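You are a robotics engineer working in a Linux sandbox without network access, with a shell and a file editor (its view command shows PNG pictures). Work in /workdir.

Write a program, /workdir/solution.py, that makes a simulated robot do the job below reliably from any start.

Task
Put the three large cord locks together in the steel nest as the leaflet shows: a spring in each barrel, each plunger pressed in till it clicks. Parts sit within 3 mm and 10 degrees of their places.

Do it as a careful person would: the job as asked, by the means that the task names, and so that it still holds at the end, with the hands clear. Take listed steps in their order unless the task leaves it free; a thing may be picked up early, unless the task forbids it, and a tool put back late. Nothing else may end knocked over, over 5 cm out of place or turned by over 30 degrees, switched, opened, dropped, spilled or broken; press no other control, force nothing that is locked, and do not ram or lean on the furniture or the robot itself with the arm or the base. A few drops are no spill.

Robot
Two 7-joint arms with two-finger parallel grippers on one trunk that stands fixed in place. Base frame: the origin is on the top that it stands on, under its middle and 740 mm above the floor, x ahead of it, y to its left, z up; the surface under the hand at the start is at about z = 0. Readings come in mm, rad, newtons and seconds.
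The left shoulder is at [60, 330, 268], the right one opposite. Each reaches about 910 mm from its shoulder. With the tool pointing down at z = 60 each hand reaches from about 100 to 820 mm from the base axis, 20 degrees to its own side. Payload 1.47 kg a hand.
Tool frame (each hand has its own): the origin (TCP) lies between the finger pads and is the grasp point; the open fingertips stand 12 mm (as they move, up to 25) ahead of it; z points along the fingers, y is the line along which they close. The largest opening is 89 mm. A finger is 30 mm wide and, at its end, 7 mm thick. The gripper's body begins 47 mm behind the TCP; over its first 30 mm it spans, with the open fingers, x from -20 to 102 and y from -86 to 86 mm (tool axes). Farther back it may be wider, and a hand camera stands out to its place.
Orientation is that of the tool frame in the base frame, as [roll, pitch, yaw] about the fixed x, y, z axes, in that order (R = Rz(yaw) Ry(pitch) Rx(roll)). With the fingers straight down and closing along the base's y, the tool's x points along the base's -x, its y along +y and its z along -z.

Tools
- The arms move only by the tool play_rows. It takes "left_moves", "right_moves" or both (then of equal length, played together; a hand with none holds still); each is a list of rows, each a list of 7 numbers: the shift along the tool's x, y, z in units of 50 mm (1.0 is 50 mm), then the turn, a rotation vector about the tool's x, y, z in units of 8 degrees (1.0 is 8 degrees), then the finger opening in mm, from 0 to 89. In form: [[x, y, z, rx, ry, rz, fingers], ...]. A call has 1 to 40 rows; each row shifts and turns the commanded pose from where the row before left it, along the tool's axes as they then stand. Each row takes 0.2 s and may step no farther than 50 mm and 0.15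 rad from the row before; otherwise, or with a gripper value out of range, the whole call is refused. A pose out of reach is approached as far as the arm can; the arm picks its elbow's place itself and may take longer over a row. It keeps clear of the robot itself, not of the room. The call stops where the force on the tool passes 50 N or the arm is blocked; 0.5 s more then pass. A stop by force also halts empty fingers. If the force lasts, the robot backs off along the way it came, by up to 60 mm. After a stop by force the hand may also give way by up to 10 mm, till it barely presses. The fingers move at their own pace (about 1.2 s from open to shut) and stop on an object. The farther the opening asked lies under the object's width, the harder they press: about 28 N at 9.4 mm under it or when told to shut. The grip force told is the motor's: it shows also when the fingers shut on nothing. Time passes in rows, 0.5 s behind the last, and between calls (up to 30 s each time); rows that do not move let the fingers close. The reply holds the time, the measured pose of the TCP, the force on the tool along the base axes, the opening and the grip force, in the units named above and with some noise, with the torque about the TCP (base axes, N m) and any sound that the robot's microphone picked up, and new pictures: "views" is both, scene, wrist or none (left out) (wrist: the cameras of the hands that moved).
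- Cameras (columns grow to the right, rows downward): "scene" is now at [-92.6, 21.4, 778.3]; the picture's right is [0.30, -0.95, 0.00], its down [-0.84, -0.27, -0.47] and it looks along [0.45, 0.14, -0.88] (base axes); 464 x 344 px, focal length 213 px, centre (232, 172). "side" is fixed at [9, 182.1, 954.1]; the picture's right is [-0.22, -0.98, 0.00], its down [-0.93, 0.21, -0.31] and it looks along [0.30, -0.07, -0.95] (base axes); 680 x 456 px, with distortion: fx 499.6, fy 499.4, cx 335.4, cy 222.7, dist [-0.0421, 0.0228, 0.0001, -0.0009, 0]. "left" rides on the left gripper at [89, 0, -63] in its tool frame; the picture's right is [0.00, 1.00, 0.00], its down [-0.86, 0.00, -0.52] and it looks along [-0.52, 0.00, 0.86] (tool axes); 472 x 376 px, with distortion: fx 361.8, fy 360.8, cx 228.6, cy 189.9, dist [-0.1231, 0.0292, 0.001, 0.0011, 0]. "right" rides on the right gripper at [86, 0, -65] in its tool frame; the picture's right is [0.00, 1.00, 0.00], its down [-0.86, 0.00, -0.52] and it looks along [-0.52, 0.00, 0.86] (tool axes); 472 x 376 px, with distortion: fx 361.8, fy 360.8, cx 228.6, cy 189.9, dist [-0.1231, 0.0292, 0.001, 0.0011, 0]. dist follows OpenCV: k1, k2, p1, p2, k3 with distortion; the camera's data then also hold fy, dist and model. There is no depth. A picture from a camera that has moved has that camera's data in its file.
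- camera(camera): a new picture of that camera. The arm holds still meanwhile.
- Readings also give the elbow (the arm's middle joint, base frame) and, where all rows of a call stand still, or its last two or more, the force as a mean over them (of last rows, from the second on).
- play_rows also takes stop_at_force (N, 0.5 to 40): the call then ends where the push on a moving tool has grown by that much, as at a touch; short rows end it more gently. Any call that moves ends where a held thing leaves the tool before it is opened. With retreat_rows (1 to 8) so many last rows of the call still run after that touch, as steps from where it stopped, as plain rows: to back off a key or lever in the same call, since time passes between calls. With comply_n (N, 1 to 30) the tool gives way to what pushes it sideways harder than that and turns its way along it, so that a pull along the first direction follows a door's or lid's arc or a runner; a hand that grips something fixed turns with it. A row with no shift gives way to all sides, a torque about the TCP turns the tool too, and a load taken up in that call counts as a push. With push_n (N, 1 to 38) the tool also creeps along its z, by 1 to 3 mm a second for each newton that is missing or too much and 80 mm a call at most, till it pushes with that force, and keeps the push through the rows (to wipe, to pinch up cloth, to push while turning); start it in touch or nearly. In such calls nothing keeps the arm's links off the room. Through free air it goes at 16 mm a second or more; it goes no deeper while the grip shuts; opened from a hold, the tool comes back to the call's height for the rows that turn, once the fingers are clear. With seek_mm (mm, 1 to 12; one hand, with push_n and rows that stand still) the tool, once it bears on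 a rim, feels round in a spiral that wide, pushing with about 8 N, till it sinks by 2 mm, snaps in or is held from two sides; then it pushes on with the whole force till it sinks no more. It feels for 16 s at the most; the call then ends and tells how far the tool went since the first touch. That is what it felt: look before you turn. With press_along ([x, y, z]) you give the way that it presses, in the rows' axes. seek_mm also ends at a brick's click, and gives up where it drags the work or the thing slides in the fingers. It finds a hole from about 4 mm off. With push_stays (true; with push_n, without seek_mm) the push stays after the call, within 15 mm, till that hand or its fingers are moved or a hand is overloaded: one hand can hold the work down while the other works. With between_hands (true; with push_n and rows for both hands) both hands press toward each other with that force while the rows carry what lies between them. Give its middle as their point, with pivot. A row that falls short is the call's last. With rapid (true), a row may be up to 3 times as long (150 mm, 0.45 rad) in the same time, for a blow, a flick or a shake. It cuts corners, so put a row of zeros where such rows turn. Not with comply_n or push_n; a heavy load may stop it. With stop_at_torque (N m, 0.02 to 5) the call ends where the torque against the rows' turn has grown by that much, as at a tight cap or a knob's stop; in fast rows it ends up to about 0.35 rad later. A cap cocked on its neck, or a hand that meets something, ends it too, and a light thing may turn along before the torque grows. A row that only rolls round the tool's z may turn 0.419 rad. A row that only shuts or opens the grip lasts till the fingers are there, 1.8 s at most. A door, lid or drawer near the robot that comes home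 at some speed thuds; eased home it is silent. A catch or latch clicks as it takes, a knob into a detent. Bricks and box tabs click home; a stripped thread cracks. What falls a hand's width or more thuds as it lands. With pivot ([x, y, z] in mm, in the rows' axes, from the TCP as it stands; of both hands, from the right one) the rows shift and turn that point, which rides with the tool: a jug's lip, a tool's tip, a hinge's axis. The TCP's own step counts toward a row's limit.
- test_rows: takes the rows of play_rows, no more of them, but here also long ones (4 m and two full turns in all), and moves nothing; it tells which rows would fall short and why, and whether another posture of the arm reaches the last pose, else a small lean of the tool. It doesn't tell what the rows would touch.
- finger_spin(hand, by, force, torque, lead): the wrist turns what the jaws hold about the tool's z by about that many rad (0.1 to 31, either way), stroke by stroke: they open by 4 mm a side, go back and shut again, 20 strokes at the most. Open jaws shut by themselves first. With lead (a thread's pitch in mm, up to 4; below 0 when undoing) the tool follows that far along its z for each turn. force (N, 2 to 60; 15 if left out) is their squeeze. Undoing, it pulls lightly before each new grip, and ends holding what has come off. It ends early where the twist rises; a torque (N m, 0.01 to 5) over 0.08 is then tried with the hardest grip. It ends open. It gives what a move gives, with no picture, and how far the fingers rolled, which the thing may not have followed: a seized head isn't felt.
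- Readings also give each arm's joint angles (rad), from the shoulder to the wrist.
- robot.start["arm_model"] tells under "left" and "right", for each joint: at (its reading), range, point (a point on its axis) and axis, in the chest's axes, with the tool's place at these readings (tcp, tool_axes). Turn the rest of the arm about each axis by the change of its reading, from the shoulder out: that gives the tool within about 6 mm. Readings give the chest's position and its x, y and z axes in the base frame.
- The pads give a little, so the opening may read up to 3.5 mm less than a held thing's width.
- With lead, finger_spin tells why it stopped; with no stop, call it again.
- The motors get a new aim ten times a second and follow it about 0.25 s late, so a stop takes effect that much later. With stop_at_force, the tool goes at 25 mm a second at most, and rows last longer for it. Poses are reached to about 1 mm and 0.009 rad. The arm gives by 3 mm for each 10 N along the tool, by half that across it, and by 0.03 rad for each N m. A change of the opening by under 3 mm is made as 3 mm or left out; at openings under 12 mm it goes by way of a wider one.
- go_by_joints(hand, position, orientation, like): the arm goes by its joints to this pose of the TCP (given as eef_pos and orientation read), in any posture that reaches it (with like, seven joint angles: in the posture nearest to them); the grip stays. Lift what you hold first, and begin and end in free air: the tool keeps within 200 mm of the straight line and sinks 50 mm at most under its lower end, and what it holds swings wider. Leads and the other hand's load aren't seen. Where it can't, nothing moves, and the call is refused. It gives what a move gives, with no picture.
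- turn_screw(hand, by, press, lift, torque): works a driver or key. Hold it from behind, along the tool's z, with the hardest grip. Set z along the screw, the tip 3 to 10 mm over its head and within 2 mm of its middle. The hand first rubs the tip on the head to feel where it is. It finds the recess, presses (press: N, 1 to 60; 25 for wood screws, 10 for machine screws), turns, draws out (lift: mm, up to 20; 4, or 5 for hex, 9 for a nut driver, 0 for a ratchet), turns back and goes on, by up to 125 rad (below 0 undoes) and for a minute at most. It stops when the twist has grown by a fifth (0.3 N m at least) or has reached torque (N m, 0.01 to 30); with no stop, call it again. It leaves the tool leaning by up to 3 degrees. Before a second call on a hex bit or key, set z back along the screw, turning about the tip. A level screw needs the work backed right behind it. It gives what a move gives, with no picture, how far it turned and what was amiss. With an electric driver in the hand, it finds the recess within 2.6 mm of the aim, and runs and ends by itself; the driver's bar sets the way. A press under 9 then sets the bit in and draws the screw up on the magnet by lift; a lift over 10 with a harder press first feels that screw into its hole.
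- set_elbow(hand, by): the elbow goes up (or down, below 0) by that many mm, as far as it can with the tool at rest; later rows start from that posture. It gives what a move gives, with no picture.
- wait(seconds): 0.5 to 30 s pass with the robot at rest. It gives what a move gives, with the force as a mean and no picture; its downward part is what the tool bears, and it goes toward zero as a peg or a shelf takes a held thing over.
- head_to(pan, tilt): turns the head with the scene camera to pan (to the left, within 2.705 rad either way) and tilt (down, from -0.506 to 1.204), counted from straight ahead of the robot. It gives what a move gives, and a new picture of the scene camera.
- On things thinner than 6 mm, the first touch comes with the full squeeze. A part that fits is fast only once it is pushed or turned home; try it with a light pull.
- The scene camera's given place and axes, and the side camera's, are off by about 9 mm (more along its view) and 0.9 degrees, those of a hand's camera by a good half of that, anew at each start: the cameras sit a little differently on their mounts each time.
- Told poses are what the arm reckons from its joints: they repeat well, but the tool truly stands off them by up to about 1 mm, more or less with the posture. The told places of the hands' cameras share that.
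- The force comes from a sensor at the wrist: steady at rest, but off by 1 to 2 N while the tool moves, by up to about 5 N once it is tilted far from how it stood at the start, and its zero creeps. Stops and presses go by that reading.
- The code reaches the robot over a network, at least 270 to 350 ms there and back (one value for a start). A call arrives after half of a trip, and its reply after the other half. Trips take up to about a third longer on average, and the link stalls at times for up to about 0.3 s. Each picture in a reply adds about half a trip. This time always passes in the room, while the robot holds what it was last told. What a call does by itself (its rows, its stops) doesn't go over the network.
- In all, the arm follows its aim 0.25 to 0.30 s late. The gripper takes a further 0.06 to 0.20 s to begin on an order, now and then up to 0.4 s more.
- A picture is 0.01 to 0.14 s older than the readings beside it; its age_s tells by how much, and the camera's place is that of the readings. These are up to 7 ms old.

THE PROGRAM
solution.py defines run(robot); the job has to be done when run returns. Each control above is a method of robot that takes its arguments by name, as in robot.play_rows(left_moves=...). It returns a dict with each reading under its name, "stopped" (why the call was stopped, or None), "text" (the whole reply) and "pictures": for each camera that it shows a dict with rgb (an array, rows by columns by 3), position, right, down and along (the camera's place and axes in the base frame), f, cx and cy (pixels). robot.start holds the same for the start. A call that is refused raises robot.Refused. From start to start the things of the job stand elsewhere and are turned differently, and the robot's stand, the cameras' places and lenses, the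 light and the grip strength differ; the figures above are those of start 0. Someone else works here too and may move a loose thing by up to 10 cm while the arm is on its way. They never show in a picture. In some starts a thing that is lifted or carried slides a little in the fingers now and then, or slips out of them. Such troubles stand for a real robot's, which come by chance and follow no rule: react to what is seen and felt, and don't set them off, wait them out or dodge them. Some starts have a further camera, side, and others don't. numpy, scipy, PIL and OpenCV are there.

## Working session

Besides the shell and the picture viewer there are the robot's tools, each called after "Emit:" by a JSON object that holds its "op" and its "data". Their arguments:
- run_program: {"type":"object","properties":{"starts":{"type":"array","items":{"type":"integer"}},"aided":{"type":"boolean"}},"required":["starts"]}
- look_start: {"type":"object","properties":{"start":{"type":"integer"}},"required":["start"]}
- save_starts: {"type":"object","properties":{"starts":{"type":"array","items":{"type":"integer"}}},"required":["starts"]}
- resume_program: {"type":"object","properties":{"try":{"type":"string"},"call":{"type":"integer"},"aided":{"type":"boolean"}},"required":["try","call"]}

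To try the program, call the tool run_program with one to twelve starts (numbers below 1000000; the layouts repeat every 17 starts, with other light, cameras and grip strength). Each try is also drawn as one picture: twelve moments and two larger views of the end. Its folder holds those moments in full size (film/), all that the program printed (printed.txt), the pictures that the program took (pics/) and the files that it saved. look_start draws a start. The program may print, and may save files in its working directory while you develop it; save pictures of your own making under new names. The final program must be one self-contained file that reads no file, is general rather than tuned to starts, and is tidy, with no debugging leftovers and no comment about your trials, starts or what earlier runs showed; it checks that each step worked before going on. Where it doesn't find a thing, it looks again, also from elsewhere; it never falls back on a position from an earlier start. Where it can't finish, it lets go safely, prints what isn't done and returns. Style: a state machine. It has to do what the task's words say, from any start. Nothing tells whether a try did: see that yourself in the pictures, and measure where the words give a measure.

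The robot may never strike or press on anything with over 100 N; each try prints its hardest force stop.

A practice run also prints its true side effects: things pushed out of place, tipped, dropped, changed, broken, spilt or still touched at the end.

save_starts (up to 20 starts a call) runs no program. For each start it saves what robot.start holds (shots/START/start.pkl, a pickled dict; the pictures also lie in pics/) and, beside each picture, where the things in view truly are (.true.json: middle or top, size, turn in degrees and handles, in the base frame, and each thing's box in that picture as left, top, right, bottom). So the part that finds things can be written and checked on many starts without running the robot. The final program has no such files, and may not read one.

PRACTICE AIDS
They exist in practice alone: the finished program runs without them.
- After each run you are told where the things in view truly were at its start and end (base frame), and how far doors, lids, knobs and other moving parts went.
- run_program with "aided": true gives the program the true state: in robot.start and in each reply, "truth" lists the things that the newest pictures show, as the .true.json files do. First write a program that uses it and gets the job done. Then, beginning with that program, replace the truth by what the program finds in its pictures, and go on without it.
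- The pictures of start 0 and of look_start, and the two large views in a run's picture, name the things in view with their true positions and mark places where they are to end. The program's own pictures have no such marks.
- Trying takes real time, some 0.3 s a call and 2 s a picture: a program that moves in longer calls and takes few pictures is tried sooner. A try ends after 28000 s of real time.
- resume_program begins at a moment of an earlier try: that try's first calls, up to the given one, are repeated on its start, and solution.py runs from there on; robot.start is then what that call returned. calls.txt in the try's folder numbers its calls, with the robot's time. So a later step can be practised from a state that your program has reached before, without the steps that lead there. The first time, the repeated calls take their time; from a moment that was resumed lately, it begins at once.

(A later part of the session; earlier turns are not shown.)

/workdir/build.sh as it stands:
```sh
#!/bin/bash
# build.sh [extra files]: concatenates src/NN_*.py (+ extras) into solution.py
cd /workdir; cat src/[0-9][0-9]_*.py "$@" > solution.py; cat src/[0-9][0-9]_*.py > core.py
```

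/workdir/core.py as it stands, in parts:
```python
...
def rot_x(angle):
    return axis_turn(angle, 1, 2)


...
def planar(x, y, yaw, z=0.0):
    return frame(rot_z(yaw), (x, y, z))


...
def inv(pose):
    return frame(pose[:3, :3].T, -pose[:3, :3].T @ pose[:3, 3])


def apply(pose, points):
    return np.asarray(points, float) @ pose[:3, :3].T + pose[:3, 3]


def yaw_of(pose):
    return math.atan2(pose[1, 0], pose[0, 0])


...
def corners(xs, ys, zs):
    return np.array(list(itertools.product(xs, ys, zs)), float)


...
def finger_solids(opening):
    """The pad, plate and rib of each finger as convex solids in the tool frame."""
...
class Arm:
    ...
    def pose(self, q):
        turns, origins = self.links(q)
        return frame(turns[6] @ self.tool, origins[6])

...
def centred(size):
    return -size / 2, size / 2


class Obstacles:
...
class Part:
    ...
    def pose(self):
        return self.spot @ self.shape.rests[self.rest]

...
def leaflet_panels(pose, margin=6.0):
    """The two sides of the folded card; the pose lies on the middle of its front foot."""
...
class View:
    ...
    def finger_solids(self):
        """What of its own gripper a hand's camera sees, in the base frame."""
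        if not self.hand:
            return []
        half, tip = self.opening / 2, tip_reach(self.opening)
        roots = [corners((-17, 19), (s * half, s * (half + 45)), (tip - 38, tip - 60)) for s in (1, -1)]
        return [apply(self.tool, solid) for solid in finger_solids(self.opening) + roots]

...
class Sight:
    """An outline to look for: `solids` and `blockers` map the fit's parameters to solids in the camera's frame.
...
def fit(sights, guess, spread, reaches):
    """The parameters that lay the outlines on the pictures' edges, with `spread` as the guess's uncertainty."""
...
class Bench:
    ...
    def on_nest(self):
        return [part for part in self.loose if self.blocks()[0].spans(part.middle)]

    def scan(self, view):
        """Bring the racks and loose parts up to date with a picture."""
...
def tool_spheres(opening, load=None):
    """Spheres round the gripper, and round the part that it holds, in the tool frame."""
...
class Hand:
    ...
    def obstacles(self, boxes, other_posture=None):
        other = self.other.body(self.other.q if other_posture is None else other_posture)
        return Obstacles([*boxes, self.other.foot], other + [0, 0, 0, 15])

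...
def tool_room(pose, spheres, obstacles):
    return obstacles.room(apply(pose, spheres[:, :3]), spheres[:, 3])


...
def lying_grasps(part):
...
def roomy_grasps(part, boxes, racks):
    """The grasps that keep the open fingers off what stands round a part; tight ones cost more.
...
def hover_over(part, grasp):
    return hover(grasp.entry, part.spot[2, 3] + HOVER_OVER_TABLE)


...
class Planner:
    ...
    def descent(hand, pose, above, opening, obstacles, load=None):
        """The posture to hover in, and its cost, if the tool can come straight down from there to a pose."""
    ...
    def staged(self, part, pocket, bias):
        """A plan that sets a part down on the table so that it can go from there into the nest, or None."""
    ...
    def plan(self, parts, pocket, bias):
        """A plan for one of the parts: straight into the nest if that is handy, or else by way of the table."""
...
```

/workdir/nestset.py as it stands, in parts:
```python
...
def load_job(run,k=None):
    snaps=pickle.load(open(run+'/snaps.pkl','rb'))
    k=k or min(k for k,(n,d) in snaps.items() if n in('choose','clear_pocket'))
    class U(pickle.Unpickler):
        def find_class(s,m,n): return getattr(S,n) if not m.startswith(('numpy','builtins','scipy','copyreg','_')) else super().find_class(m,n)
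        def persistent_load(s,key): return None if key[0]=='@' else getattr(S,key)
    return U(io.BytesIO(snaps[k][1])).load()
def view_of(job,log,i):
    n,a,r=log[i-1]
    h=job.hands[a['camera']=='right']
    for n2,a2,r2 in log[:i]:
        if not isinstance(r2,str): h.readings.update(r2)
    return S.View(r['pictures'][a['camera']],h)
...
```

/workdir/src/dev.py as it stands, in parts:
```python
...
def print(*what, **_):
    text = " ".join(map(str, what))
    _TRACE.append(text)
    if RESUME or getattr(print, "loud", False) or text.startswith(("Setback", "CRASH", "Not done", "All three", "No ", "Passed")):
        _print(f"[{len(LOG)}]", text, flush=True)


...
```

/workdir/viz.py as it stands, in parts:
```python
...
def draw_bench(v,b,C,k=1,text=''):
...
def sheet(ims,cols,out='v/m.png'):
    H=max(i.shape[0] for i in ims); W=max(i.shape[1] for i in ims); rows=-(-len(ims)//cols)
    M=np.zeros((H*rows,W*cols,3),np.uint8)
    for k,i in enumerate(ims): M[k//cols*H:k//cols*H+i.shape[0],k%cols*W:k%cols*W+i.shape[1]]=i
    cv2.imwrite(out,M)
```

```bash
cd /workdir && sed -n 300,600p src/80_job.py; cat src/dev.py; cat nestset.py; cat ed.py
```

```text
        hand.set_fingers(grasp.opening)
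        bench.scan(hand.look())
        part = min(bench.loose, key=lambda part: norm(part.middle - plan.part.middle), default=None)
        if not part or part.shape is not plan.part.shape or norm(part.middle - plan.part.middle) > 25:
            self.lost = plan.part.middle
            raise Setback(f"the {plan.part} is no longer there")
        if part is plan.part:
            bench.scan(self.look_at(part.middle, 170, (10, 25, 40), [hand], opening=FULL_OPENING))
            part = min(bench.loose, key=lambda part: norm(part.middle - plan.part.middle), default=None)
            if not part or part is plan.part or part.shape is not plan.part.shape:
                bench.loose = [other for other in bench.loose if other is not plan.part]
                raise Setback(f"the {plan.part} does not show clearly")

        def bias(_, other):
            return 4 * gap_between(other.pose, grasp.pose)[1]

        if plan.target.resting:
            self.plan = self.planner.best(part, lambda _: [plan.target], [hand], part, bias)
        else:
            self.plan = self.planner.direct(part, self.pocket, [hand], part, bias)
        if not self.plan or self.plan.cost > plan.cost + 3:
            self.count_trouble()
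            return self.choose
        return self.take

    def take(self):
        """Come down on the part, pinch it and lift it."""
        plan, bench = self.plan, self.bench
        hand, part, grasp = plan.hand, plan.part, plan.grasp
        above = hover_over(part, grasp)
        obstacles = hand.obstacles(bench.boxes(without=part))
        distance, angle = gap_between(hand.aim, above)
        if distance > 20 or angle > 0.35 or not hand.can_glide(hand.q, [above, grasp.entry], obstacles):
            self.bring(hand, self.planner.descent(hand, grasp.entry, above, grasp.opening, obstacles)[0])
        hand.set_fingers(grasp.opening)
        hand.move(above)
        self.lost = part.middle
        if hand.feel(raised(grasp.entry, 2.5 if part.lying else 0), 4, 3):
            raise Setback(f"the fingers met something on their way down to the {part}")
        lift = 0.0
        if part.lying:
            if hand.feel(raised(grasp.entry, -3), 2.5, 0.8):
                lift = hand.aim[2, 3] + 0.9 - grasp.entry[2, 3]
            hand.move(raised(grasp.entry, lift))
        if gap_between(grasp.entry, grasp.pose)[0] > 0:
            hand.move(raised(grasp.pose, lift), 1.5)
        hand.set_fingers(0)
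        print("grip", hand.opening, round(lift, 1), (inv(grasp.pose) @ hand.pose)[:3, 3], hand.force)  # DEBUG
        if not grasp.width - 3.5 < hand.opening < grasp.width + 1.5:
            raise Setback(f"the fingers did not close on the {part}")
        hand.load = Load(part.shape, centre_in_jaws(inv(hand.pose) @ raised(part.pose, lift), part.shape), grasp.width)
        bench.loose.remove(part)
        self.refusals = 0
        hand.move(carrying_hover(hand.aim, hand.load, part.spot[2, 3] + HOVER_OVER_TABLE), 15)
        return self.carry

    def carry(self):
        """Take the part over its target and check how it sits in the fingers."""
        plan, bench = self.plan, self.bench
        hand = plan.hand
        release, q, _ = self.planner.landing(hand, hand.load, plan.target, hand.obstacles(bench.boxes(), hand.other.rest_posture))
        if q is None:
            self.refusals += 2
            raise Setback(f"the {hand.load.shape.name} cannot be brought to its place")
        self.bring(hand, q)
        view, before = hand.look(), bench.nest
        hand.check_load()
        if plan.target.resting:
            bench.scan(view)
            if any(norm((part.middle - release[:3, 3])[:2]) < 45 for part in bench.loose):
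                self.refusals += 2
                raise Setback("the place on the table is taken")
            self.release = release
            return self.set_down
        in_tool, match = measure_load(view, hand.load, () if hand.load.shape is SPRING else bench.dark_solids())
        print("load", round(match, 2), (in_tool - hand.load.in_tool)[:3, 3], np.degrees(to_rotvec(in_tool[:3, :3] @ hand.load.in_tool[:3, :3].T)), hand.opening)  # DEBUG
        hand.load.in_tool = in_tool
        measure_nest(view, bench)
        print("nest", (inv(before) @ bench.nest)[:3, 3])  # DEBUG
        moved = bench.nest @ inv(before)
        plan.target.poses, self.release = [moved @ pose for pose in plan.target.poses], moved @ release
        return self.insert

    def let_go(self, hand, level):
        hand.set_fingers(hand.load.width + OPEN_TO_LEAVE)
        hand.load = self.lost = None
        hand.move(raised(hand.aim, 14), 7)
        hand.move(hover(hand.aim, level))

    def set_down(self):
        """Lower the part till it meets the table, and let go."""
        hand = self.plan.hand
        goal = self.release @ inv(hand.load.in_tool)
        hand.move(raised(goal, 12), 15)
        hand.feel(raised(goal, -4), 2.5, 1.0)
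        print("set down at", (hand.pose - goal)[:3, 3])  # DEBUG
        hand.check_load()
        self.let_go(hand, HOVER_OVER_TABLE)
        self.bench.loose.append(replace(self.plan.target.resting))
        self.count_trouble()
        return self.choose

    def insert(self):
        """Lower the part into its pocket or barrel, giving way to the chamfers, and let go."""
        bench, hand = self.bench, self.plan.hand
        shape = hand.load.shape
        goal = self.release @ inv(hand.load.in_tool)
        foot = apply(inv(bench.nest) @ self.release, np.vstack(shape.solids))[:, 2].min()
        depth = (NEST_TOP if shape is BARREL else MOUTH) - foot
        hand.move(raised(goal, depth + 8), 15)
        hand.idle_force, self.clicks_before = hand.force, self.count_clicks()
        for _ in range(5):
            blocked = hand.feel(raised(goal, -2 if foot < POCKET_FLOOR + 1 else 0), 3, 1.2)
            hand.check_load()
            short = hand.pose[2, 3] - goal[2, 3]
            print("insert", blocked, (inv(bench.nest)[:3, :3] @ (hand.pose - goal)[:3, 3]), hand.force)  # DEBUG
            if not blocked or short < 1.2:
                break
            stop = hand.aim
            hand.glide(raised(stop, -3))
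            aside = shift(*np.clip(0.4 * (hand.force - hand.idle_force)[:2], -1, 1))
            print("   leaned", (inv(bench.nest)[:3, :3] @ (hand.pose - goal)[:3, 3]), inv(bench.nest)[:3, :3] @ (hand.force - hand.idle_force))  # DEBUG
            goal = aside @ goal
            hand.glide(aside @ raised(stop, hand.pose[2, 3] - stop[2, 3] + 0.5))
        if short > 1.2 and depth - short < 0.55 * depth + 1:
            self.refusals += 1
            if shape is BARREL:
                bench.crowded.add(self.pocket)
            raise Setback(f"the {shape.name} does not go in")
        bench.crowded.discard(self.pocket)
        self.let_go(hand, HOVER_OVER_NEST)
        bench.stacks[self.pocket][shape] = shift((self.pocket - 1) * POCKET_PITCH, 0, SEATS[shape])
        return self.check_spring if shape is SPRING else self.check_seat

    def check_spring(self):
        """Look down into the barrel for the spring."""
        bench = self.bench
        view = self.look_at(bench.pocket(self.pocket, MOUTH)[:3, 3], 165, (0, 6), [self.active], opening=60)
        bench.scan(view)
        print("bore", find_ring(view, bench, self.pocket, BORE_FLOOR))  # DEBUG
        self.step_done()
        return self.choose

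    def check_seat(self):
        """See that the part just let go sits at its place; where the picture leaves a doubt, feel for a barrel's top."""
        bench, stack = self.bench, self.bench.stacks[self.pocket]
        shape = PLUNGER if PLUNGER in stack else BARREL
        view = self.active.look()
        bench.scan(view)
        high, match = measure_seat(view, bench, self.pocket, shape)
        print("seat", round(high, 1), round(match, 2))  # DEBUG
        if shape is BARREL and (match < 0.55 or abs(high) > 1.5):
            pose, top = self.touch_top(MOUTH)
            if top is None or abs(top + self.bear_down(pose, 7.0) - MOUTH) > 1.8:
                stack.clear()
                self.lost = bench.pocket(self.pocket)[:3, 3]
                raise Setback(f"the barrel does not sit in pocket {self.pocket + 1}")
        self.step_done()
        return self.choose

    # ---- pressing

    def touch_top(self, level):
        """Feel with shut fingertips for a top expected at a level; gives the tool's pose for that and the level found."""
        bench = self.bench
        top = bench.pocket(self.pocket, level + FINGER_ROUNDING)[:3, 3]
        yaws = yaw_of(bench.nest) + np.radians([0, 90, 180, 270])
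        hand, pose = self.hover_at([pinch_pose(top, yaw, 0, 0, 0) for yaw in yaws], 32, 0)
        before = bench.nest
        measure_nest(hand.look(), bench)
        pose = bench.nest @ inv(before) @ pose
        hand.move(raised(pose, 15))
        hand.idle_force = hand.force
        touched = hand.feel(raised(pose, -8), 2.5, 1.2)
        print("touched", touched, round(level + hand.pose[2, 3] - pose[2, 3], 1))  # DEBUG
        return pose, level + hand.pose[2, 3] - pose[2, 3] if touched else None

    def bear_down(self, pose, most):
        """Press on what the fingertips touch till it clicks or takes `most` newtons; gives how far its top moved."""
        hand = self.active
        first, clicks = hand.pose[2, 3], hand.clicks
        for _ in range(16):
            missing = most - (hand.force - hand.idle_force)[2]
            if hand.clicks > clicks or missing < 0 or hand.lean(min(3.5, 0.8 + missing / 3.3), pose[:2, 3])["stopped"]:
                break
            print("   lean", (hand.pose - pose)[:3, 3], hand.force - hand.idle_force)  # DEBUG
        last = hand.pose[2, 3]
        hand.glide(raised(pose, last - pose[2, 3] + 3), 4)
        hand.move(raised(pose, 32))
        return last - first

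    def press(self):
        """Press the plunger till it clicks. Its height tells that it is there, with a spring under it."""
        level, name = SEATS[PLUNGER] + PLUNGER.height, f"the plunger in pocket {self.pocket + 1}"
        pose, top = self.touch_top(level)
        if top is None:
            del self.bench.stacks[self.pocket][PLUNGER]
            self.lost = self.bench.pocket(self.pocket)[:3, 3]
            raise Setback(f"{name} is missing")
        self.presses[self.pocket] += 1
        if top < level - 3:
            raise Setback(f"{name} sits too low to have a spring under it")
        self.bear_down(pose, MOST_PRESS)
        if self.count_clicks() == self.clicks_before:
            raise Setback(f"{name} did not click")
        self.clicked.add(self.pocket)
        self.step_done()
        return self.choose

    # ---- troubles and endings

    def recover(self):
        """Get the hand clear, and go on with what it holds or look for what was lost."""
        if not self.surveyed:
            return self.locate
        hand = self.active
        if hand.has_lost_load():
            hand.load, self.lost = None, hand.pose[:3, 3] * [1, 1, 0]
        if not hand.load and hand.grip == 0 and hand.opening > 1:
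            hand.set_fingers(min(hand.opening + OPEN_TO_LEAVE, FULL_OPENING))
        if not hand.load:
            hand.move(hover(hand.aim, HOVER_OVER_NEST), 10)
            return self.look_round
        hand.move(carrying_hover(hand.aim, hand.load, HOVER_OVER_NEST), 10)
        if self.refusals >= 2:
            self.plan.target, self.refusals = self.planner.put_aside(hand) or self.plan.target, 0
        return self.carry

    def look_round(self):
        """Look where a part went missing."""
        if self.lost is not None:
            place, self.lost = self.lost, None
            self.bench.scan(self.look_at(place, 330, (0, 20, 40), opening=FULL_OPENING))
        return self.choose

    def put_away(self):
        """Set a part that is still held down on a free place."""
        hand = self.active
        target = hand.load and not hand.has_lost_load() and self.planner.put_aside(hand)
        if target:
            self.plan.target = target
            self.carry()
            self.set_down()

    def let_down(self):
        """Failing that, lower it where it is."""
        hand = self.active
        if hand.load:
            hand.feel(raised(hand.aim, 10 - hand.pose[2, 3]), 2.5, 3)
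            self.let_go(hand, HOVER_OVER_NEST)

    def withdraw(self):
        """Take the hands away."""
        if self.surveyed:
            self.active.move(hover(self.active.aim, HOVER_OVER_NEST), 10)
            for hand in (self.active, self.active.other):
                self.park(hand)

    def report(self):
        for pocket in sorted({0, 1, 2} - self.clicked):
            stack = self.bench.stacks[pocket] if self.bench else {}
            missing = [f"no {shape.name}" for shape in LEAFLET_ORDER if shape not in stack]
            print(f"Not done: cord lock {pocket + 1} has {', '.join(missing) or 'not clicked'}.")
        if len(self.clicked) == 3:
            print("All three cord locks are together.")


def centre_in_jaws(in_tool, shape):
    """A pinched part's pose in the tool frame, once the pads have centred it and squared it to themselves."""
    turn, middle = in_tool[:3, :3], apply(in_tool, UP * shape.height / 2)
    if abs(turn[1, 2]) < 0.5:
        turn = from_rotvec(np.cross(unit([0, 1, 0] - turn[:, 2] * turn[1, 2]), [0, 1, 0])) @ turn
    return frame(turn, middle * [1, 0, 1] - turn[:, 2] * shape.height / 2)


def run(robot):
    Job(robot).run()


# ================= development only
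import pickle, time, os, traceback, io
_run = run
LOG, SNAPS = [], {}
RESUME = None    # (run folder, call)
HOOK = None      # an experiment to run in place of the resumed state


class Recorder:
    def __init__(self, robot):
        self._robot, self.start, self.Refused = robot, robot.start, robot.Refused

    def __getattr__(self, name):
        def call(**arguments):
            try:
                reply = getattr(self._robot, name)(**arguments)
            except self.Refused as refusal:
                LOG.append((name, arguments, str(refusal)))
                raise
            LOG.append((name, arguments, reply))
            if reply.get("stopped") and "changed by as much" not in reply["stopped"]:
                print(f"   [call {len(LOG)} stopped: {reply['stopped']}]")
            if reply.get("heard"):
                print(f"   [call {len(LOG)} heard: {reply['heard']}]")
            return reply
        return call


class _Saver(pickle.Pickler):
    def persistent_id(self, obj):
        if isinstance(obj, Recorder):
            return "@robot"
        if isinstance(obj, Shape):
            return obj.name.upper()
        if isinstance(obj, type) and globals().get(obj.__name__) is obj and obj.__module__ == Job.__module__:
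            return obj.__name__
        if isinstance(obj, np.ndarray) and obj.ndim == 3 and obj.shape[0] > 100:
            return "@none"


def _load(data, robot):
    loader = pickle.Unpickler(io.BytesIO(data))
    loader.persistent_load = lambda key: {"@robot": robot, "@none": None}[key] if key[0] == "@" else globals()[key]
    return loader.load()


def _trace(name):
    inner = getattr(Job, name)

    def state(self):
        plan = self.plan
        buffer = io.BytesIO()
        _Saver(buffer).dump(self)
        SNAPS.setdefault(len(LOG), (name, buffer.getvalue()))
        what = (f" {plan.hand.side} {plan.part} cost {plan.cost:.1f}/{plan.grasp.cost:.1f} tilt {np.degrees(np.arccos(-plan.grasp.pose[2, 2])):.0f}"
                f"{' STAGED' * bool(plan.target.resting)} pocket {self.pocket}") if name == "approach" else ""
        if name != "choose":
            print(f"== {name} call {len(LOG)} t={self.hands[0].readings['time_s']:.0f}{what}", flush=True)
        following = inner(self)
        if name == "survey":
            print("   loose:", "; ".join(map(str, self.bench.loose)), "puzzles", np.round(self.bench.puzzles).tolist())
        return following
    state.__name__ = name
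    setattr(Job, name, state)


for _name in ("locate survey choose approach take carry set_down insert check_seat check_spring press search recover look_round "
              "size_up_pocket reach_in centre_spring tip_out put_away withdraw").split():
    if hasattr(Job, _name):
        _trace(_name)


_print = print
_TRACE = []


def print(*what, **_):
    text = " ".join(map(str, what))
    _TRACE.append(text)
    if RESUME or getattr(print, "loud", False) or text.startswith(("Setback", "CRASH", "Not done", "All three", "No ", "Passed")):
        _print(f"[{len(LOG)}]", text, flush=True)


def run(robot):
    print.loud = getattr(robot, "replay", False) is True
    np.set_printoptions(precision=2, suppress=True, linewidth=160)
    recorder, start = Recorder(robot), robot.start
    try:
        if RESUME:
            folder = "/workdir/runs/" + RESUME[0]
            start, old = pickle.load(open(folder + "/log.pkl", "rb"))
            LOG.extend(old[:RESUME[1]])
            name, data = pickle.load(open(folder + "/snaps.pkl", "rb"))[RESUME[1]]
            job = _load(data, recorder)
            if HOOK:
                name = HOOK(job)
            if name:
                job.locate = getattr(job, name)
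                job.run()
        else:
            _run(recorder)
    except Exception:
        print("CRASH", traceback.format_exc())
    finally:
        if getattr(robot, "replay", False) is not True:
            pickle.dump((start, LOG), open("log.pkl", "wb"))
            open("trace.txt", "w").write("\n".join(_TRACE) + "\n")
            pickle.dump(SNAPS, open("snaps.pkl", "wb"))
"""Loads (job, view, truth) samples of pictures with a spring lying on the nest."""
import sys,pickle,glob,io,numpy as np,importlib.util,os
spec=importlib.util.spec_from_file_location('sol',os.environ.get('SRC','core.py')); S=importlib.util.module_from_spec(spec); sys.modules['sol']=S; spec.loader.exec_module(S)
np.set_printoptions(precision=2,suppress=True,linewidth=200)
def load_job(run,k=None):
    snaps=pickle.load(open(run+'/snaps.pkl','rb'))
    k=k or min(k for k,(n,d) in snaps.items() if n in('choose','clear_pocket'))
    class U(pickle.Unpickler):
        def find_class(s,m,n): return getattr(S,n) if not m.startswith(('numpy','builtins','scipy','copyreg','_')) else super().find_class(m,n)
        def persistent_load(s,key): return None if key[0]=='@' else getattr(S,key)
    return U(io.BytesIO(snaps[k][1])).load()
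def view_of(job,log,i):
    n,a,r=log[i-1]
    h=job.hands[a['camera']=='right']
    for n2,a2,r2 in log[:i]:
        if not isinstance(r2,str): h.readings.update(r2)
    return S.View(r['pictures'][a['camera']],h)
def samples(runs=('029_start1','030_start1','030_start14','030_start31','030_start48','031_start1','031_start18','031_start31','032_start1')):
    for run in runs:
        start,log=pickle.load(open(f'runs/{run}/log.pkl','rb'))
        job=load_job('runs/'+('016_start1' if run.startswith('029') else run))
        i=max(k+1 for k,(n,a,r) in enumerate(log) if n=='camera')
        v=view_of(job,log,i)
        yield run,job,v,[t for t in (log[i-1][2].get('truth') or []) if 'spring' in t['name'] and t['tilt']>45]
def all_samples():
    yield from samples()
    for run,calls in (('033_start1',(75,90,91,137,143,144,170,173)),('033_start14',(70,74,77,87,92,96,99))):
        start,log=pickle.load(open(f'runs/{run}/log.pkl','rb'))
        snaps=pickle.load(open(f'runs/{run}/snaps.pkl','rb'))
        for c in calls:
            if log[c-1][0]!='camera': continue
            job=load_job('runs/'+run,max(k for k in snaps if k<=c))
            v=view_of(job,log,c)
            tr=[t for t in log[c-1][2]['truth'] if 'spring' in t['name'] and t['tilt']>45]
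            if tr: yield f'{run} {c}',job,v,tr
def sub(path, old, new, count=1):
    path = path if '/' in path or path.endswith('.py') else next(p for p in __import__('glob').glob('src/'+path+'*'))
    s=open(path).read()
    assert old in s, (path, old)
    open(path,'w').write(s.replace(old,new,count))
def cut(path, begin, end, new):
    path = path if '/' in path or path.endswith('.py') else next(p for p in __import__('glob').glob('src/'+path+'*'))
    s=open(path).read()
    i=s.index(begin); j=s.index(end,i) if end else len(s)
    open(path,'w').write(s[:i]+new+s[j:])
```

```bash
cd /workdir && ./build.sh && cat > t30.py <<'E'
from nestset import *
import time
for run,call in (('033_start1',75),('033_start14',70)):
    snaps=pickle.load(open(f'runs/{run}/snaps.pkl','rb'))
    start,log=pickle.load(open(f'runs/{run}/log.pkl','rb'))
    ks=sorted(snaps); print([(k,snaps[k][0]) for k in ks if call-15<k<call+15])
    k=max(k for k in ks if k<call)
    job=load_job('runs/'+run,k)
    v=view_of(job,log,call)
    job.bench.scan(v)
    print([str(p) for p in job.bench.on_nest()], [t for t in log[call-1][2]['truth'] if 'spring' in t['name'] and t['tilt']>45])
    for p in job.bench.on_nest():
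        t=time.time(); plan=job.planner.staged(p,1,S.no_bias); print(p,p.spot[2,3],plan and (plan.hand.side,plan.cost,plan.grasp.cost,str(plan.target.resting)),time.time()-t)
E
python3 t30.py; cat runs/033_start7/trace.txt | tail -60; cat viz.py
```

```text
[(72, 'size_up_pocket'), (75, 'look_round'), (79, 'take'), (83, 'carry'), (85, 'insert')]
['spring (flat) at (255, -192)'] [{'name': 'large lock spring', 'centre': [256.0, -193.0, 24.0], 'size': [8.0, 8.0, 14.0], 'yaw': -15.0, 'tilt': 90, 'foot_top_z': [19.0, 29.0]}]
spring (flat) at (255, -192) 20.349000963728443 ('left', np.float64(1.862200826246478), 0.0, 'spring (flat) at (168, -204)') 6.807916879653931
[(67, 'size_up_pocket'), (70, 'look_round'), (77, 'recover'), (78, 'look_round'), (81, 'take')]
['spring (flat) at (422, -193)'] [{'name': 'large lock spring', 'centre': [423.0, -193.0, 24.0], 'size': [8.0, 8.0, 14.0], 'yaw': 69.0, 'tilt': 90, 'foot_top_z': [20.0, 28.0]}]
spring (flat) at (422, -193) 20.828251822179077 ('right', np.float64(1.434966040946608), 0.0, 'spring (flat) at (355, -260)') 2.352842092514038
== approach call 153 t=290 right plunger (flat) at (245, 163) cost 2.7/0.8 tilt 40 pocket 1
== take call 156 t=296
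grip 18.0 1.4 [ 1.44  0.37 -0.4 ] [ 0.2 -0.9  0.3]
== carry call 162 t=309
load 0.91 [-0.36 -0.19  0.53] [ 0.24 -0.74 -0.67] 18.0
nest [ 0.11  0.79 -0.52]
== insert call 165 t=314
insert False [ 0.17  0.13 -0.03] [-0.2  1.4 -0.5]
== check_seat call 170 t=324
seat 1.3 0.98
== press call 171 t=324
touched True 56.5
   lean [0.67 0.74 1.43] [-0.1 -0.1  4.8]
   lean [1.07 1.64 1.43] [-0.8 -1.3 10.7]
   lean [1.17 1.74 1.33] [-1.4 -1.6 14.8]
   [call 180 heard: snap]
   lean [ 0.67  1.44 -0.07] [-1.3 -1.6 18.5]
== approach call 182 t=342 right plunger (flat) at (450, 187) cost 0.7/0.0 tilt 0 STAGED pocket 2
== take call 185 t=347
grip 18.0 0.4 [ 0.31 -0.17 -0.2 ] [ 0.4 -0.2 -0.3]
== carry call 191 t=361
   [call 192 stopped: stopped (right hand): the held thing left the tool; the commanded pose is now the measured one]
Setback in carry: the plunger has slipped out
== recover call 192 t=363
== look_round call 193 t=364
== search call 196 t=368
== search call 198 t=370
== search call 200 t=374
== search call 202 t=377
== search call 204 t=380
== search call 207 t=388
Passed over in search: go_by_joints was refused: it found no way there; nothing moved
== search call 210 t=394
== search call 214 t=401
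== search call 217 t=407
== search call 220 t=414
== search call 223 t=420
== search call 226 t=428
== search call 228 t=431
Passed over in search: no hand can look at (-20, 329)
== search call 228 t=431
== search call 231 t=436
== search call 233 t=440
== search call 235 t=443
== search call 237 t=446
== search call 239 t=450
== search call 241 t=454
== search call 243 t=456
== search call 245 t=459
== search call 247 t=463
== search call 249 t=466
== search call 252 t=472
== search call 254 t=475
== search call 257 t=484
== search call 260 t=489
== search call 263 t=495
No plunger that can be taken was found.
== put_away call 263 t=495
== withdraw call 263 t=495
Not done: cord lock 3 has no plunger.
import cv2,numpy as np
def draw_solids(im,v,solids,col,k=1):
    for s in solids:
        seen=(np.asarray(s)-v.pose[:3,3])@v.pose[:3,:3]
        if seen[:,2].min()<8: continue
        flat=(seen[:,:2]/seen[:,2:]).astype(np.float32); o=cv2.convexHull(flat*360,returnPoints=False).ravel(); p=flat[o]
        t=np.linspace(0,1,8,endpoint=False)[:,None]; rim=(p[:,None]*(1-t)+np.roll(p,-1,0)[:,None]*t).reshape(-1,2)
        rim=rim/np.maximum(np.linalg.norm(rim,axis=1)[:,None]/1.8,1)
        uv=v.pixels(np.c_[rim,np.ones(len(rim))])
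        cv2.polylines(im,[np.round(((uv+.5)*k-.5)*8).astype(np.int32)],True,col,1,cv2.LINE_AA,3)
def base(v,k=1,g=0.8):
    return cv2.resize((255*(v.rgb[...,::-1]/255)**g).astype(np.uint8),None,fx=k,fy=k,interpolation=cv2.INTER_CUBIC)
def draw_bench(v,b,C,k=1,text=''):
    im=base(v,k)
    draw_solids(im,v,[C['NEST_RIM']@b.nest[:3,:3].T+b.nest[:3,3]],(0,0,255),k)
    draw_solids(im,v,[x.corners for x in b.racks],(255,0,255),k)
    if b.leaflet is not None: draw_solids(im,v,[C['leaflet_panels'](b.leaflet)[0].corners],(255,0,0),k)
    draw_solids(im,v,v.finger_solids()[:6],(255,255,0),k)
    draw_solids(im,v,v.load_solids,(0,128,255),k)
    for s,p in b.fitted(): draw_solids(im,v,s.at(p),(0,255,255),k)
    for p in b.loose:
        draw_solids(im,v,p.solids,(0,255,0),k); u=v.project(p.middle)*k
        cv2.putText(im,p.shape.name[0]+p.rest[0],(int(u[0])+12,int(u[1])),0,0.4,(0,0,255),1)
    cv2.putText(im,text,(3,14),0,0.5,(0,0,255),1)
    return im
def sheet(ims,cols,out='v/m.png'):
    H=max(i.shape[0] for i in ims); W=max(i.shape[1] for i in ims); rows=-(-len(ims)//cols)
    M=np.zeros((H*rows,W*cols,3),np.uint8)
    for k,i in enumerate(ims): M[k//cols*H:k//cols*H+i.shape[0],k%cols*W:k%cols*W+i.shape[1]]=i
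    cv2.imwrite(out,M)
```

```bash
cd /workdir && cat > t31.py <<'E'
from nestset import *
import time
job=load_job('runs/033_start7',198)
b=job.bench
print([str(p) for p in b.loose]); 
p=[p for p in b.loose if p.shape is S.PLUNGER][0]
print(p.spot, S.inv(b.leaflet)@p.spot)
print(S.apply(S.inv(b.leaflet),np.vstack(p.solids))[:,1].max())
boxes=b.boxes(without=p)
gs=list(S.roomy_grasps(p,boxes,b.racks))
print(len(gs))
for g in gs:
    print(round(g.cost,2),g.width,g.opening,np.degrees(np.arccos(-g.pose[2,2])).round(), [ round(float(job.planner.descent(h,g.entry,S.hover_over(p,g),g.opening,h.obstacles(boxes,h.other.rest_posture))[1]),2) for h in job.hands])
print('all')
for g in S.lying_grasps(p):
    sp=S.tool_spheres(g.width+5.5)
    print(round(g.cost,2),round(g.width,1),np.degrees(np.arccos(-g.pose[2,2])).round(),[round(float(S.tool_room(g.pose,sp,S.Obstacles([x]))),1) for x in S.leaflet_panels(b.leaflet,0)[:1]], round(float(S.tool_room(g.pose,sp,S.Obstacles([x for x in boxes if x is not S.TABLE and x.half[0]!=210]))),1))
E
python3 t31.py
```

```text
['plunger (flat) at (517, 161)']
[[ -0.44  -0.9    0.   517.  ]
 [  0.9   -0.44   0.   160.96]
 [  0.     0.     1.     0.  ]
 [  0.     0.     0.     1.  ]] [[ -0.9    0.43   0.    17.06]
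 [ -0.43  -0.9    0.   -16.6 ]
 [  0.     0.     1.     0.  ]
 [  0.     0.     0.     1.  ]]
-5.315803564812427
0
all
0 17.8 55.0 [4.8] 52.8
0.3 17.8 63.0 [4.8] 38.9
0.3 17.8 47.0 [4.8] 63.3
0.8 17.8 40.0 [4.9] 72.0
2 17.8 30.0 [3.1] 51.7
0 17.8 0.0 [0.6] 88.8
0.15 17.8 0.0 [-0.9] 90.4
0.15 17.8 0.0 [2.1] 87.2
0.4 17.8 0.0 [-2.4] 91.9
0.4 17.8 0.0 [3.6] 85.7
0.6 17.8 0.0 [-2.9] 92.5
0.6 17.8 0.0 [4.2] 85.1
0.9 17.8 0.0 [-3.5] 93.1
0.9 17.8 0.0 [4.7] 84.5
1.5 17.8 0.0 [-3.5] 93.7
1.5 17.8 0.0 [5.3] 83.9
0.9 17.8 20.0 [0.8] 84.8
0.9 17.8 20.0 [-15.7] 93.1
1.3 17.8 32.0 [4.0] 77.1
1.3 17.8 32.0 [-24.3] 96.9
2.0 17.8 45.0 [5.2] 65.3
2.0 17.8 45.0 [-18.9] 99.7
0 17.8 0.0 [0.6] 86.5
0.15 17.8 0.0 [2.1] 85.2
0.15 17.8 0.0 [-0.9] 87.8
0.4 17.8 0.0 [3.6] 83.9
0.4 17.8 0.0 [-2.4] 89.1
0.6 17.8 0.0 [4.2] 83.4
0.6 17.8 0.0 [-2.9] 89.6
0.9 17.8 0.0 [4.7] 82.9
0.9 17.8 0.0 [-3.5] 90.1
1.5 17.8 0.0 [5.3] 82.5
1.5 17.8 0.0 [-3.5] 90.7
0.9 17.8 20.0 [-0.2] 93.1
0.9 17.8 20.0 [0.8] 62.6
1.3 17.8 32.0 [-6.9] 96.9
1.3 17.8 32.0 [4.0] 49.5
2.0 17.8 45.0 [-18.9] 99.7
2.0 17.8 45.0 [5.2] 44.0
1.2 30.4 0.0 [-20.1] 105.7
1.35 30.4 0.0 [-17.0] 108.7
1.35 30.4 0.0 [-23.2] 102.7
1.6 30.4 0.0 [-13.8] 111.8
1.6 30.4 0.0 [-26.3] 99.8
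1.8 30.4 0.0 [-12.7] 113.0
1.8 30.4 0.0 [-27.0] 98.7
2.1 30.4 0.0 [-11.5] 114.2
2.1 30.4 0.0 [-26.3] 97.4
2.7 30.4 0.0 [-10.3] 113.5
2.7 30.4 0.0 [-25.1] 96.2
2.1 30.4 20.0 [-2.9] 78.6
2.1 30.4 20.0 [-11.0] 102.3
2.5 30.4 32.0 [-3.4] 57.0
2.5 30.4 32.0 [-21.1] 103.2
3.2 30.4 45.0 [0.3] 30.5
3.2 30.4 45.0 [-41.9] 84.8
1.2 30.4 0.0 [-3.4] 54.0
1.35 30.4 0.0 [-1.5] 50.8
1.35 30.4 0.0 [-3.5] 57.1
1.6 30.4 0.0 [1.7] 47.7
1.6 30.4 0.0 [-2.3] 60.3
1.8 30.4 0.0 [2.8] 46.6
1.8 30.4 0.0 [-3.5] 61.6
2.1 30.4 0.0 [4.0] 45.5
2.1 30.4 0.0 [-3.5] 62.8
2.7 30.4 0.0 [5.2] 44.3
2.7 30.4 0.0 [-4.5] 64.0
2.1 30.4 20.0 [-10.7] 88.5
2.1 30.4 20.0 [-2.9] 31.7
2.5 30.4 32.0 [-21.1] 104.3
2.5 30.4 32.0 [-3.4] 12.5
3.2 30.4 45.0 [-41.9] 84.8
3.2 30.4 45.0 [0.3] 2.8
1.4 11.6 0.0 [-5.4] 102.7
1.6 11.6 0.0 [-5.9] 103.3
1.9 11.6 0.0 [-6.5] 103.9
2.5 11.6 0.0 [-7.1] 104.5
1.4 11.6 0.0 [-4.9] 97.8
1.6 11.6 0.0 [-5.4] 98.5
1.9 11.6 0.0 [-6.0] 99.3
2.5 11.6 0.0 [-6.6] 100.0
```

```bash
cd /workdir && cat > t32.py <<'E'
from nestset import *
import glob
for run in sorted(glob.glob('runs/033_start*')):
    job=load_job(run); b=job.bench
    start,log=pickle.load(open(f'{run}/log.pkl','rb'))
    tr=[t for n,a,r in [(0,0,start)]+log if not isinstance(r,str) for t in (r.get('truth') or []) if 'leaflet' in t['name'] or 'card' in t['name']]
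    t=tr[0]
    c=S.apply(S.inv(b.leaflet),t['centre'])
    print(run,c,t['size'],t['yaw'],round(np.degrees(S.yaw_of(b.leaflet)),1), S.apply(S.inv(b.nest),b.leaflet[:3,3]), b.extent)
print(t)
E
python3 t32.py; ls runs/033_start7; cat runs/033_start7/*.json 2>/dev/null | head -20
```

```text
runs/033_start0 [ -0.02  94.3  133.  ] [420.0, 193.0, 265.0] -85.0 -85.3 [ 36.3  157.72   0.61] (np.int64(-620), np.int64(620), np.int64(400))
runs/033_start1 [ -1.65  95.85 133.  ] [420.0, 193.0, 265.0] -89.0 -88.9 [ 35.89 142.84  -1.12] (np.int64(-610), np.int64(630), np.int64(390))
runs/033_start10 [  0.25  94.21 133.  ] [420.0, 193.0, 265.0] -46.0 -45.7 [ 39.25 176.78   0.6 ] (np.int64(-630), np.int64(620), np.int64(410))
runs/033_start11 [ -0.68  92.69 133.  ] [420.0, 193.0, 265.0] -92.0 -92.5 [ 26.38 167.03  -0.76] (np.int64(-620), np.int64(620), np.int64(410))
runs/033_start13 [  0.79  93.63 133.  ] [420.0, 193.0, 265.0] -88.0 -88.0 [-84.37 168.87  -0.02] (np.int64(-630), np.int64(620), np.int64(400))
runs/033_start14 [  1.06  96.36 133.  ] [420.0, 193.0, 265.0] -45.0 -44.6 [ -3.17 150.29  -0.53] (np.int64(-610), np.int64(630), np.int64(390))
runs/033_start15 [ -1.05  94.25 133.  ] [420.0, 193.0, 265.0] -48.0 -48.0 [ 76.02 163.75  -0.39] (np.int64(-620), np.int64(610), np.int64(400))
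runs/033_start3 [  0.06  92.93 133.  ] [420.0, 193.0, 265.0] -44.0 -43.8 [ 10.75 169.6   -0.91] (np.int64(-620), np.int64(630), np.int64(400))
runs/033_start6 [ -2.26  94.09 133.  ] [420.0, 193.0, 265.0] -41.0 -41.0 [ 50.57 162.74   1.36] (np.int64(-610), np.int64(610), np.int64(380))
runs/033_start7 [  0.46  93.47 133.  ] [420.0, 193.0, 265.0] -90.0 -89.8 [-52.78 174.95  -0.39] (np.int64(-620), np.int64(620), np.int64(410))
runs/033_start8 [  1.23  94.83 133.  ] [420.0, 193.0, 265.0] -44.0 -43.6 [  6.02 168.12  -0.16] (np.int64(-620), np.int64(630), np.int64(390))
runs/033_start9 [  0.5   93.45 133.  ] [420.0, 193.0, 265.0] -88.0 -87.6 [-83.67 150.82  -0.4 ] (np.int64(-630), np.int64(610), np.int64(390))
{'name': 'leaflet', 'centre': [602.0, 212.0, 133.0], 'size': [420.0, 193.0, 265.0], 'yaw': -88.0, 'tilt': 0, 'foot_top_z': [0.0, 265.0]}
calls.txt
film
film.png
log.pkl
pics
printed.txt
snaps.pkl
solution.py
trace.txt
```

```bash
cd /workdir && cat > t33.py <<'E'
from nestset import *
import glob,viz,cv2
run='runs/033_start7'
start,log=pickle.load(open(f'{run}/log.pkl','rb'))
job=load_job(run,198); b=job.bench
ims=[]
for c in range(193,263):
    if log[c-1][0]!='camera': continue
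    view=view_of(job,log,c)
    d=S.apply(S.inv(b.leaflet),view.pose[:3,3])
    panel = S.corners(S.centred(S.LEAFLET_WIDTH), [0], [0, 60]) @ S.rot_x(-S.LEAFLET_LEAN).T
    s=S.Sight(view,S.CUE_STEEL,lambda x:[S.apply(S.inv(view.pose)@b.leaflet@S.planar(*x),panel)],lambda x:[S.apply(S.inv(view.pose),q) for q in view.finger_solids()])
    x=S.fit([s],np.zeros(3),(3,3,0.01),(12,8,4,2))
    print(c,d,x,s.hits,s.marks)
    if c<201:
        im=viz.draw_bench(view,b,vars(S),2,str(c)); ims.append(im)
viz.sheet(ims[-2:],2)
E
python3 t33.py
```

```text
196 [ 16.24 -68.57 318.22] [ 4.47 -1.5  -0.  ] 173 274
198 [ 21.06 -19.51 184.81] [-0.   -1.77 -0.  ] 97 153
200 [ -92.41 -111.74  389.13] [-0.67 -0.25 -0.  ] 171 286
202 [ 206.96 -119.07  389.21] [ 1.58 -0.99 -0.  ] 120 179
204 [ 205.66 -330.23  388.83] [0. 0. 0.] 0 0
207 [ -99.18 -320.47  389.12] [ 0.    2.25 -0.  ] 3 3
214 [ 202.96 -223.76  301.32] [0. 0. 0.] 0 0
217 [-397.07 -110.95  393.56] [ 2.52 -0.38  0.  ] 16 16
220 [ 507.6  -119.04  389.14] [0. 0. 0.] 0 0
223 [ 496.65 -330.73  389.7 ] [0. 0. 0.] 0 0
226 [-400.91 -322.78  393.26] [0. 0. 0.] 0 0
228 [-401.1  -472.84  393.36] [0. 0. 0.] 0 0
231 [ 376.37 -257.67  300.93] [0. 0. 0.] 0 0
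233 [ -48.09 -172.82  203.36] [ 0.    3.73 -0.  ] 5 5
235 [ 151.64 -173.58  203.36] [0. 0. 0.] 0 0
237 [-45.8  -43.77 203.46] [-0.01 -1.1  -0.  ] 74 128
239 [ 151.6  -304.53  203.66] [0. 0. 0.] 0 0
241 [154.51 -46.05 203.56] [ 2.62 -0.81 -0.  ] 81 126
243 [224.85  41.03 189.16] [ 0.5  -3.11 -0.  ] 50 81
245 [165.51  -0.27 189.96] [ 2.35 -2.13 -0.  ] 79 128
247 [ -48.34 -303.85  203.36] [0. 0. 0.] 0 0
249 [-237.49 -173.4   203.56] [0. 0. 0.] 0 0
252 [ 343.88 -177.94  203.56] [0. 0. 0.] 0 0
254 [-235.51  -42.19  204.56] [-3.31 -1.14 -0.  ] 29 51
257 [ 342.43 -308.42  204.26] [0. 0. 0.] 0 0
260 [-235.55 -305.78  203.86] [0. 0. 0.] 0 0
```

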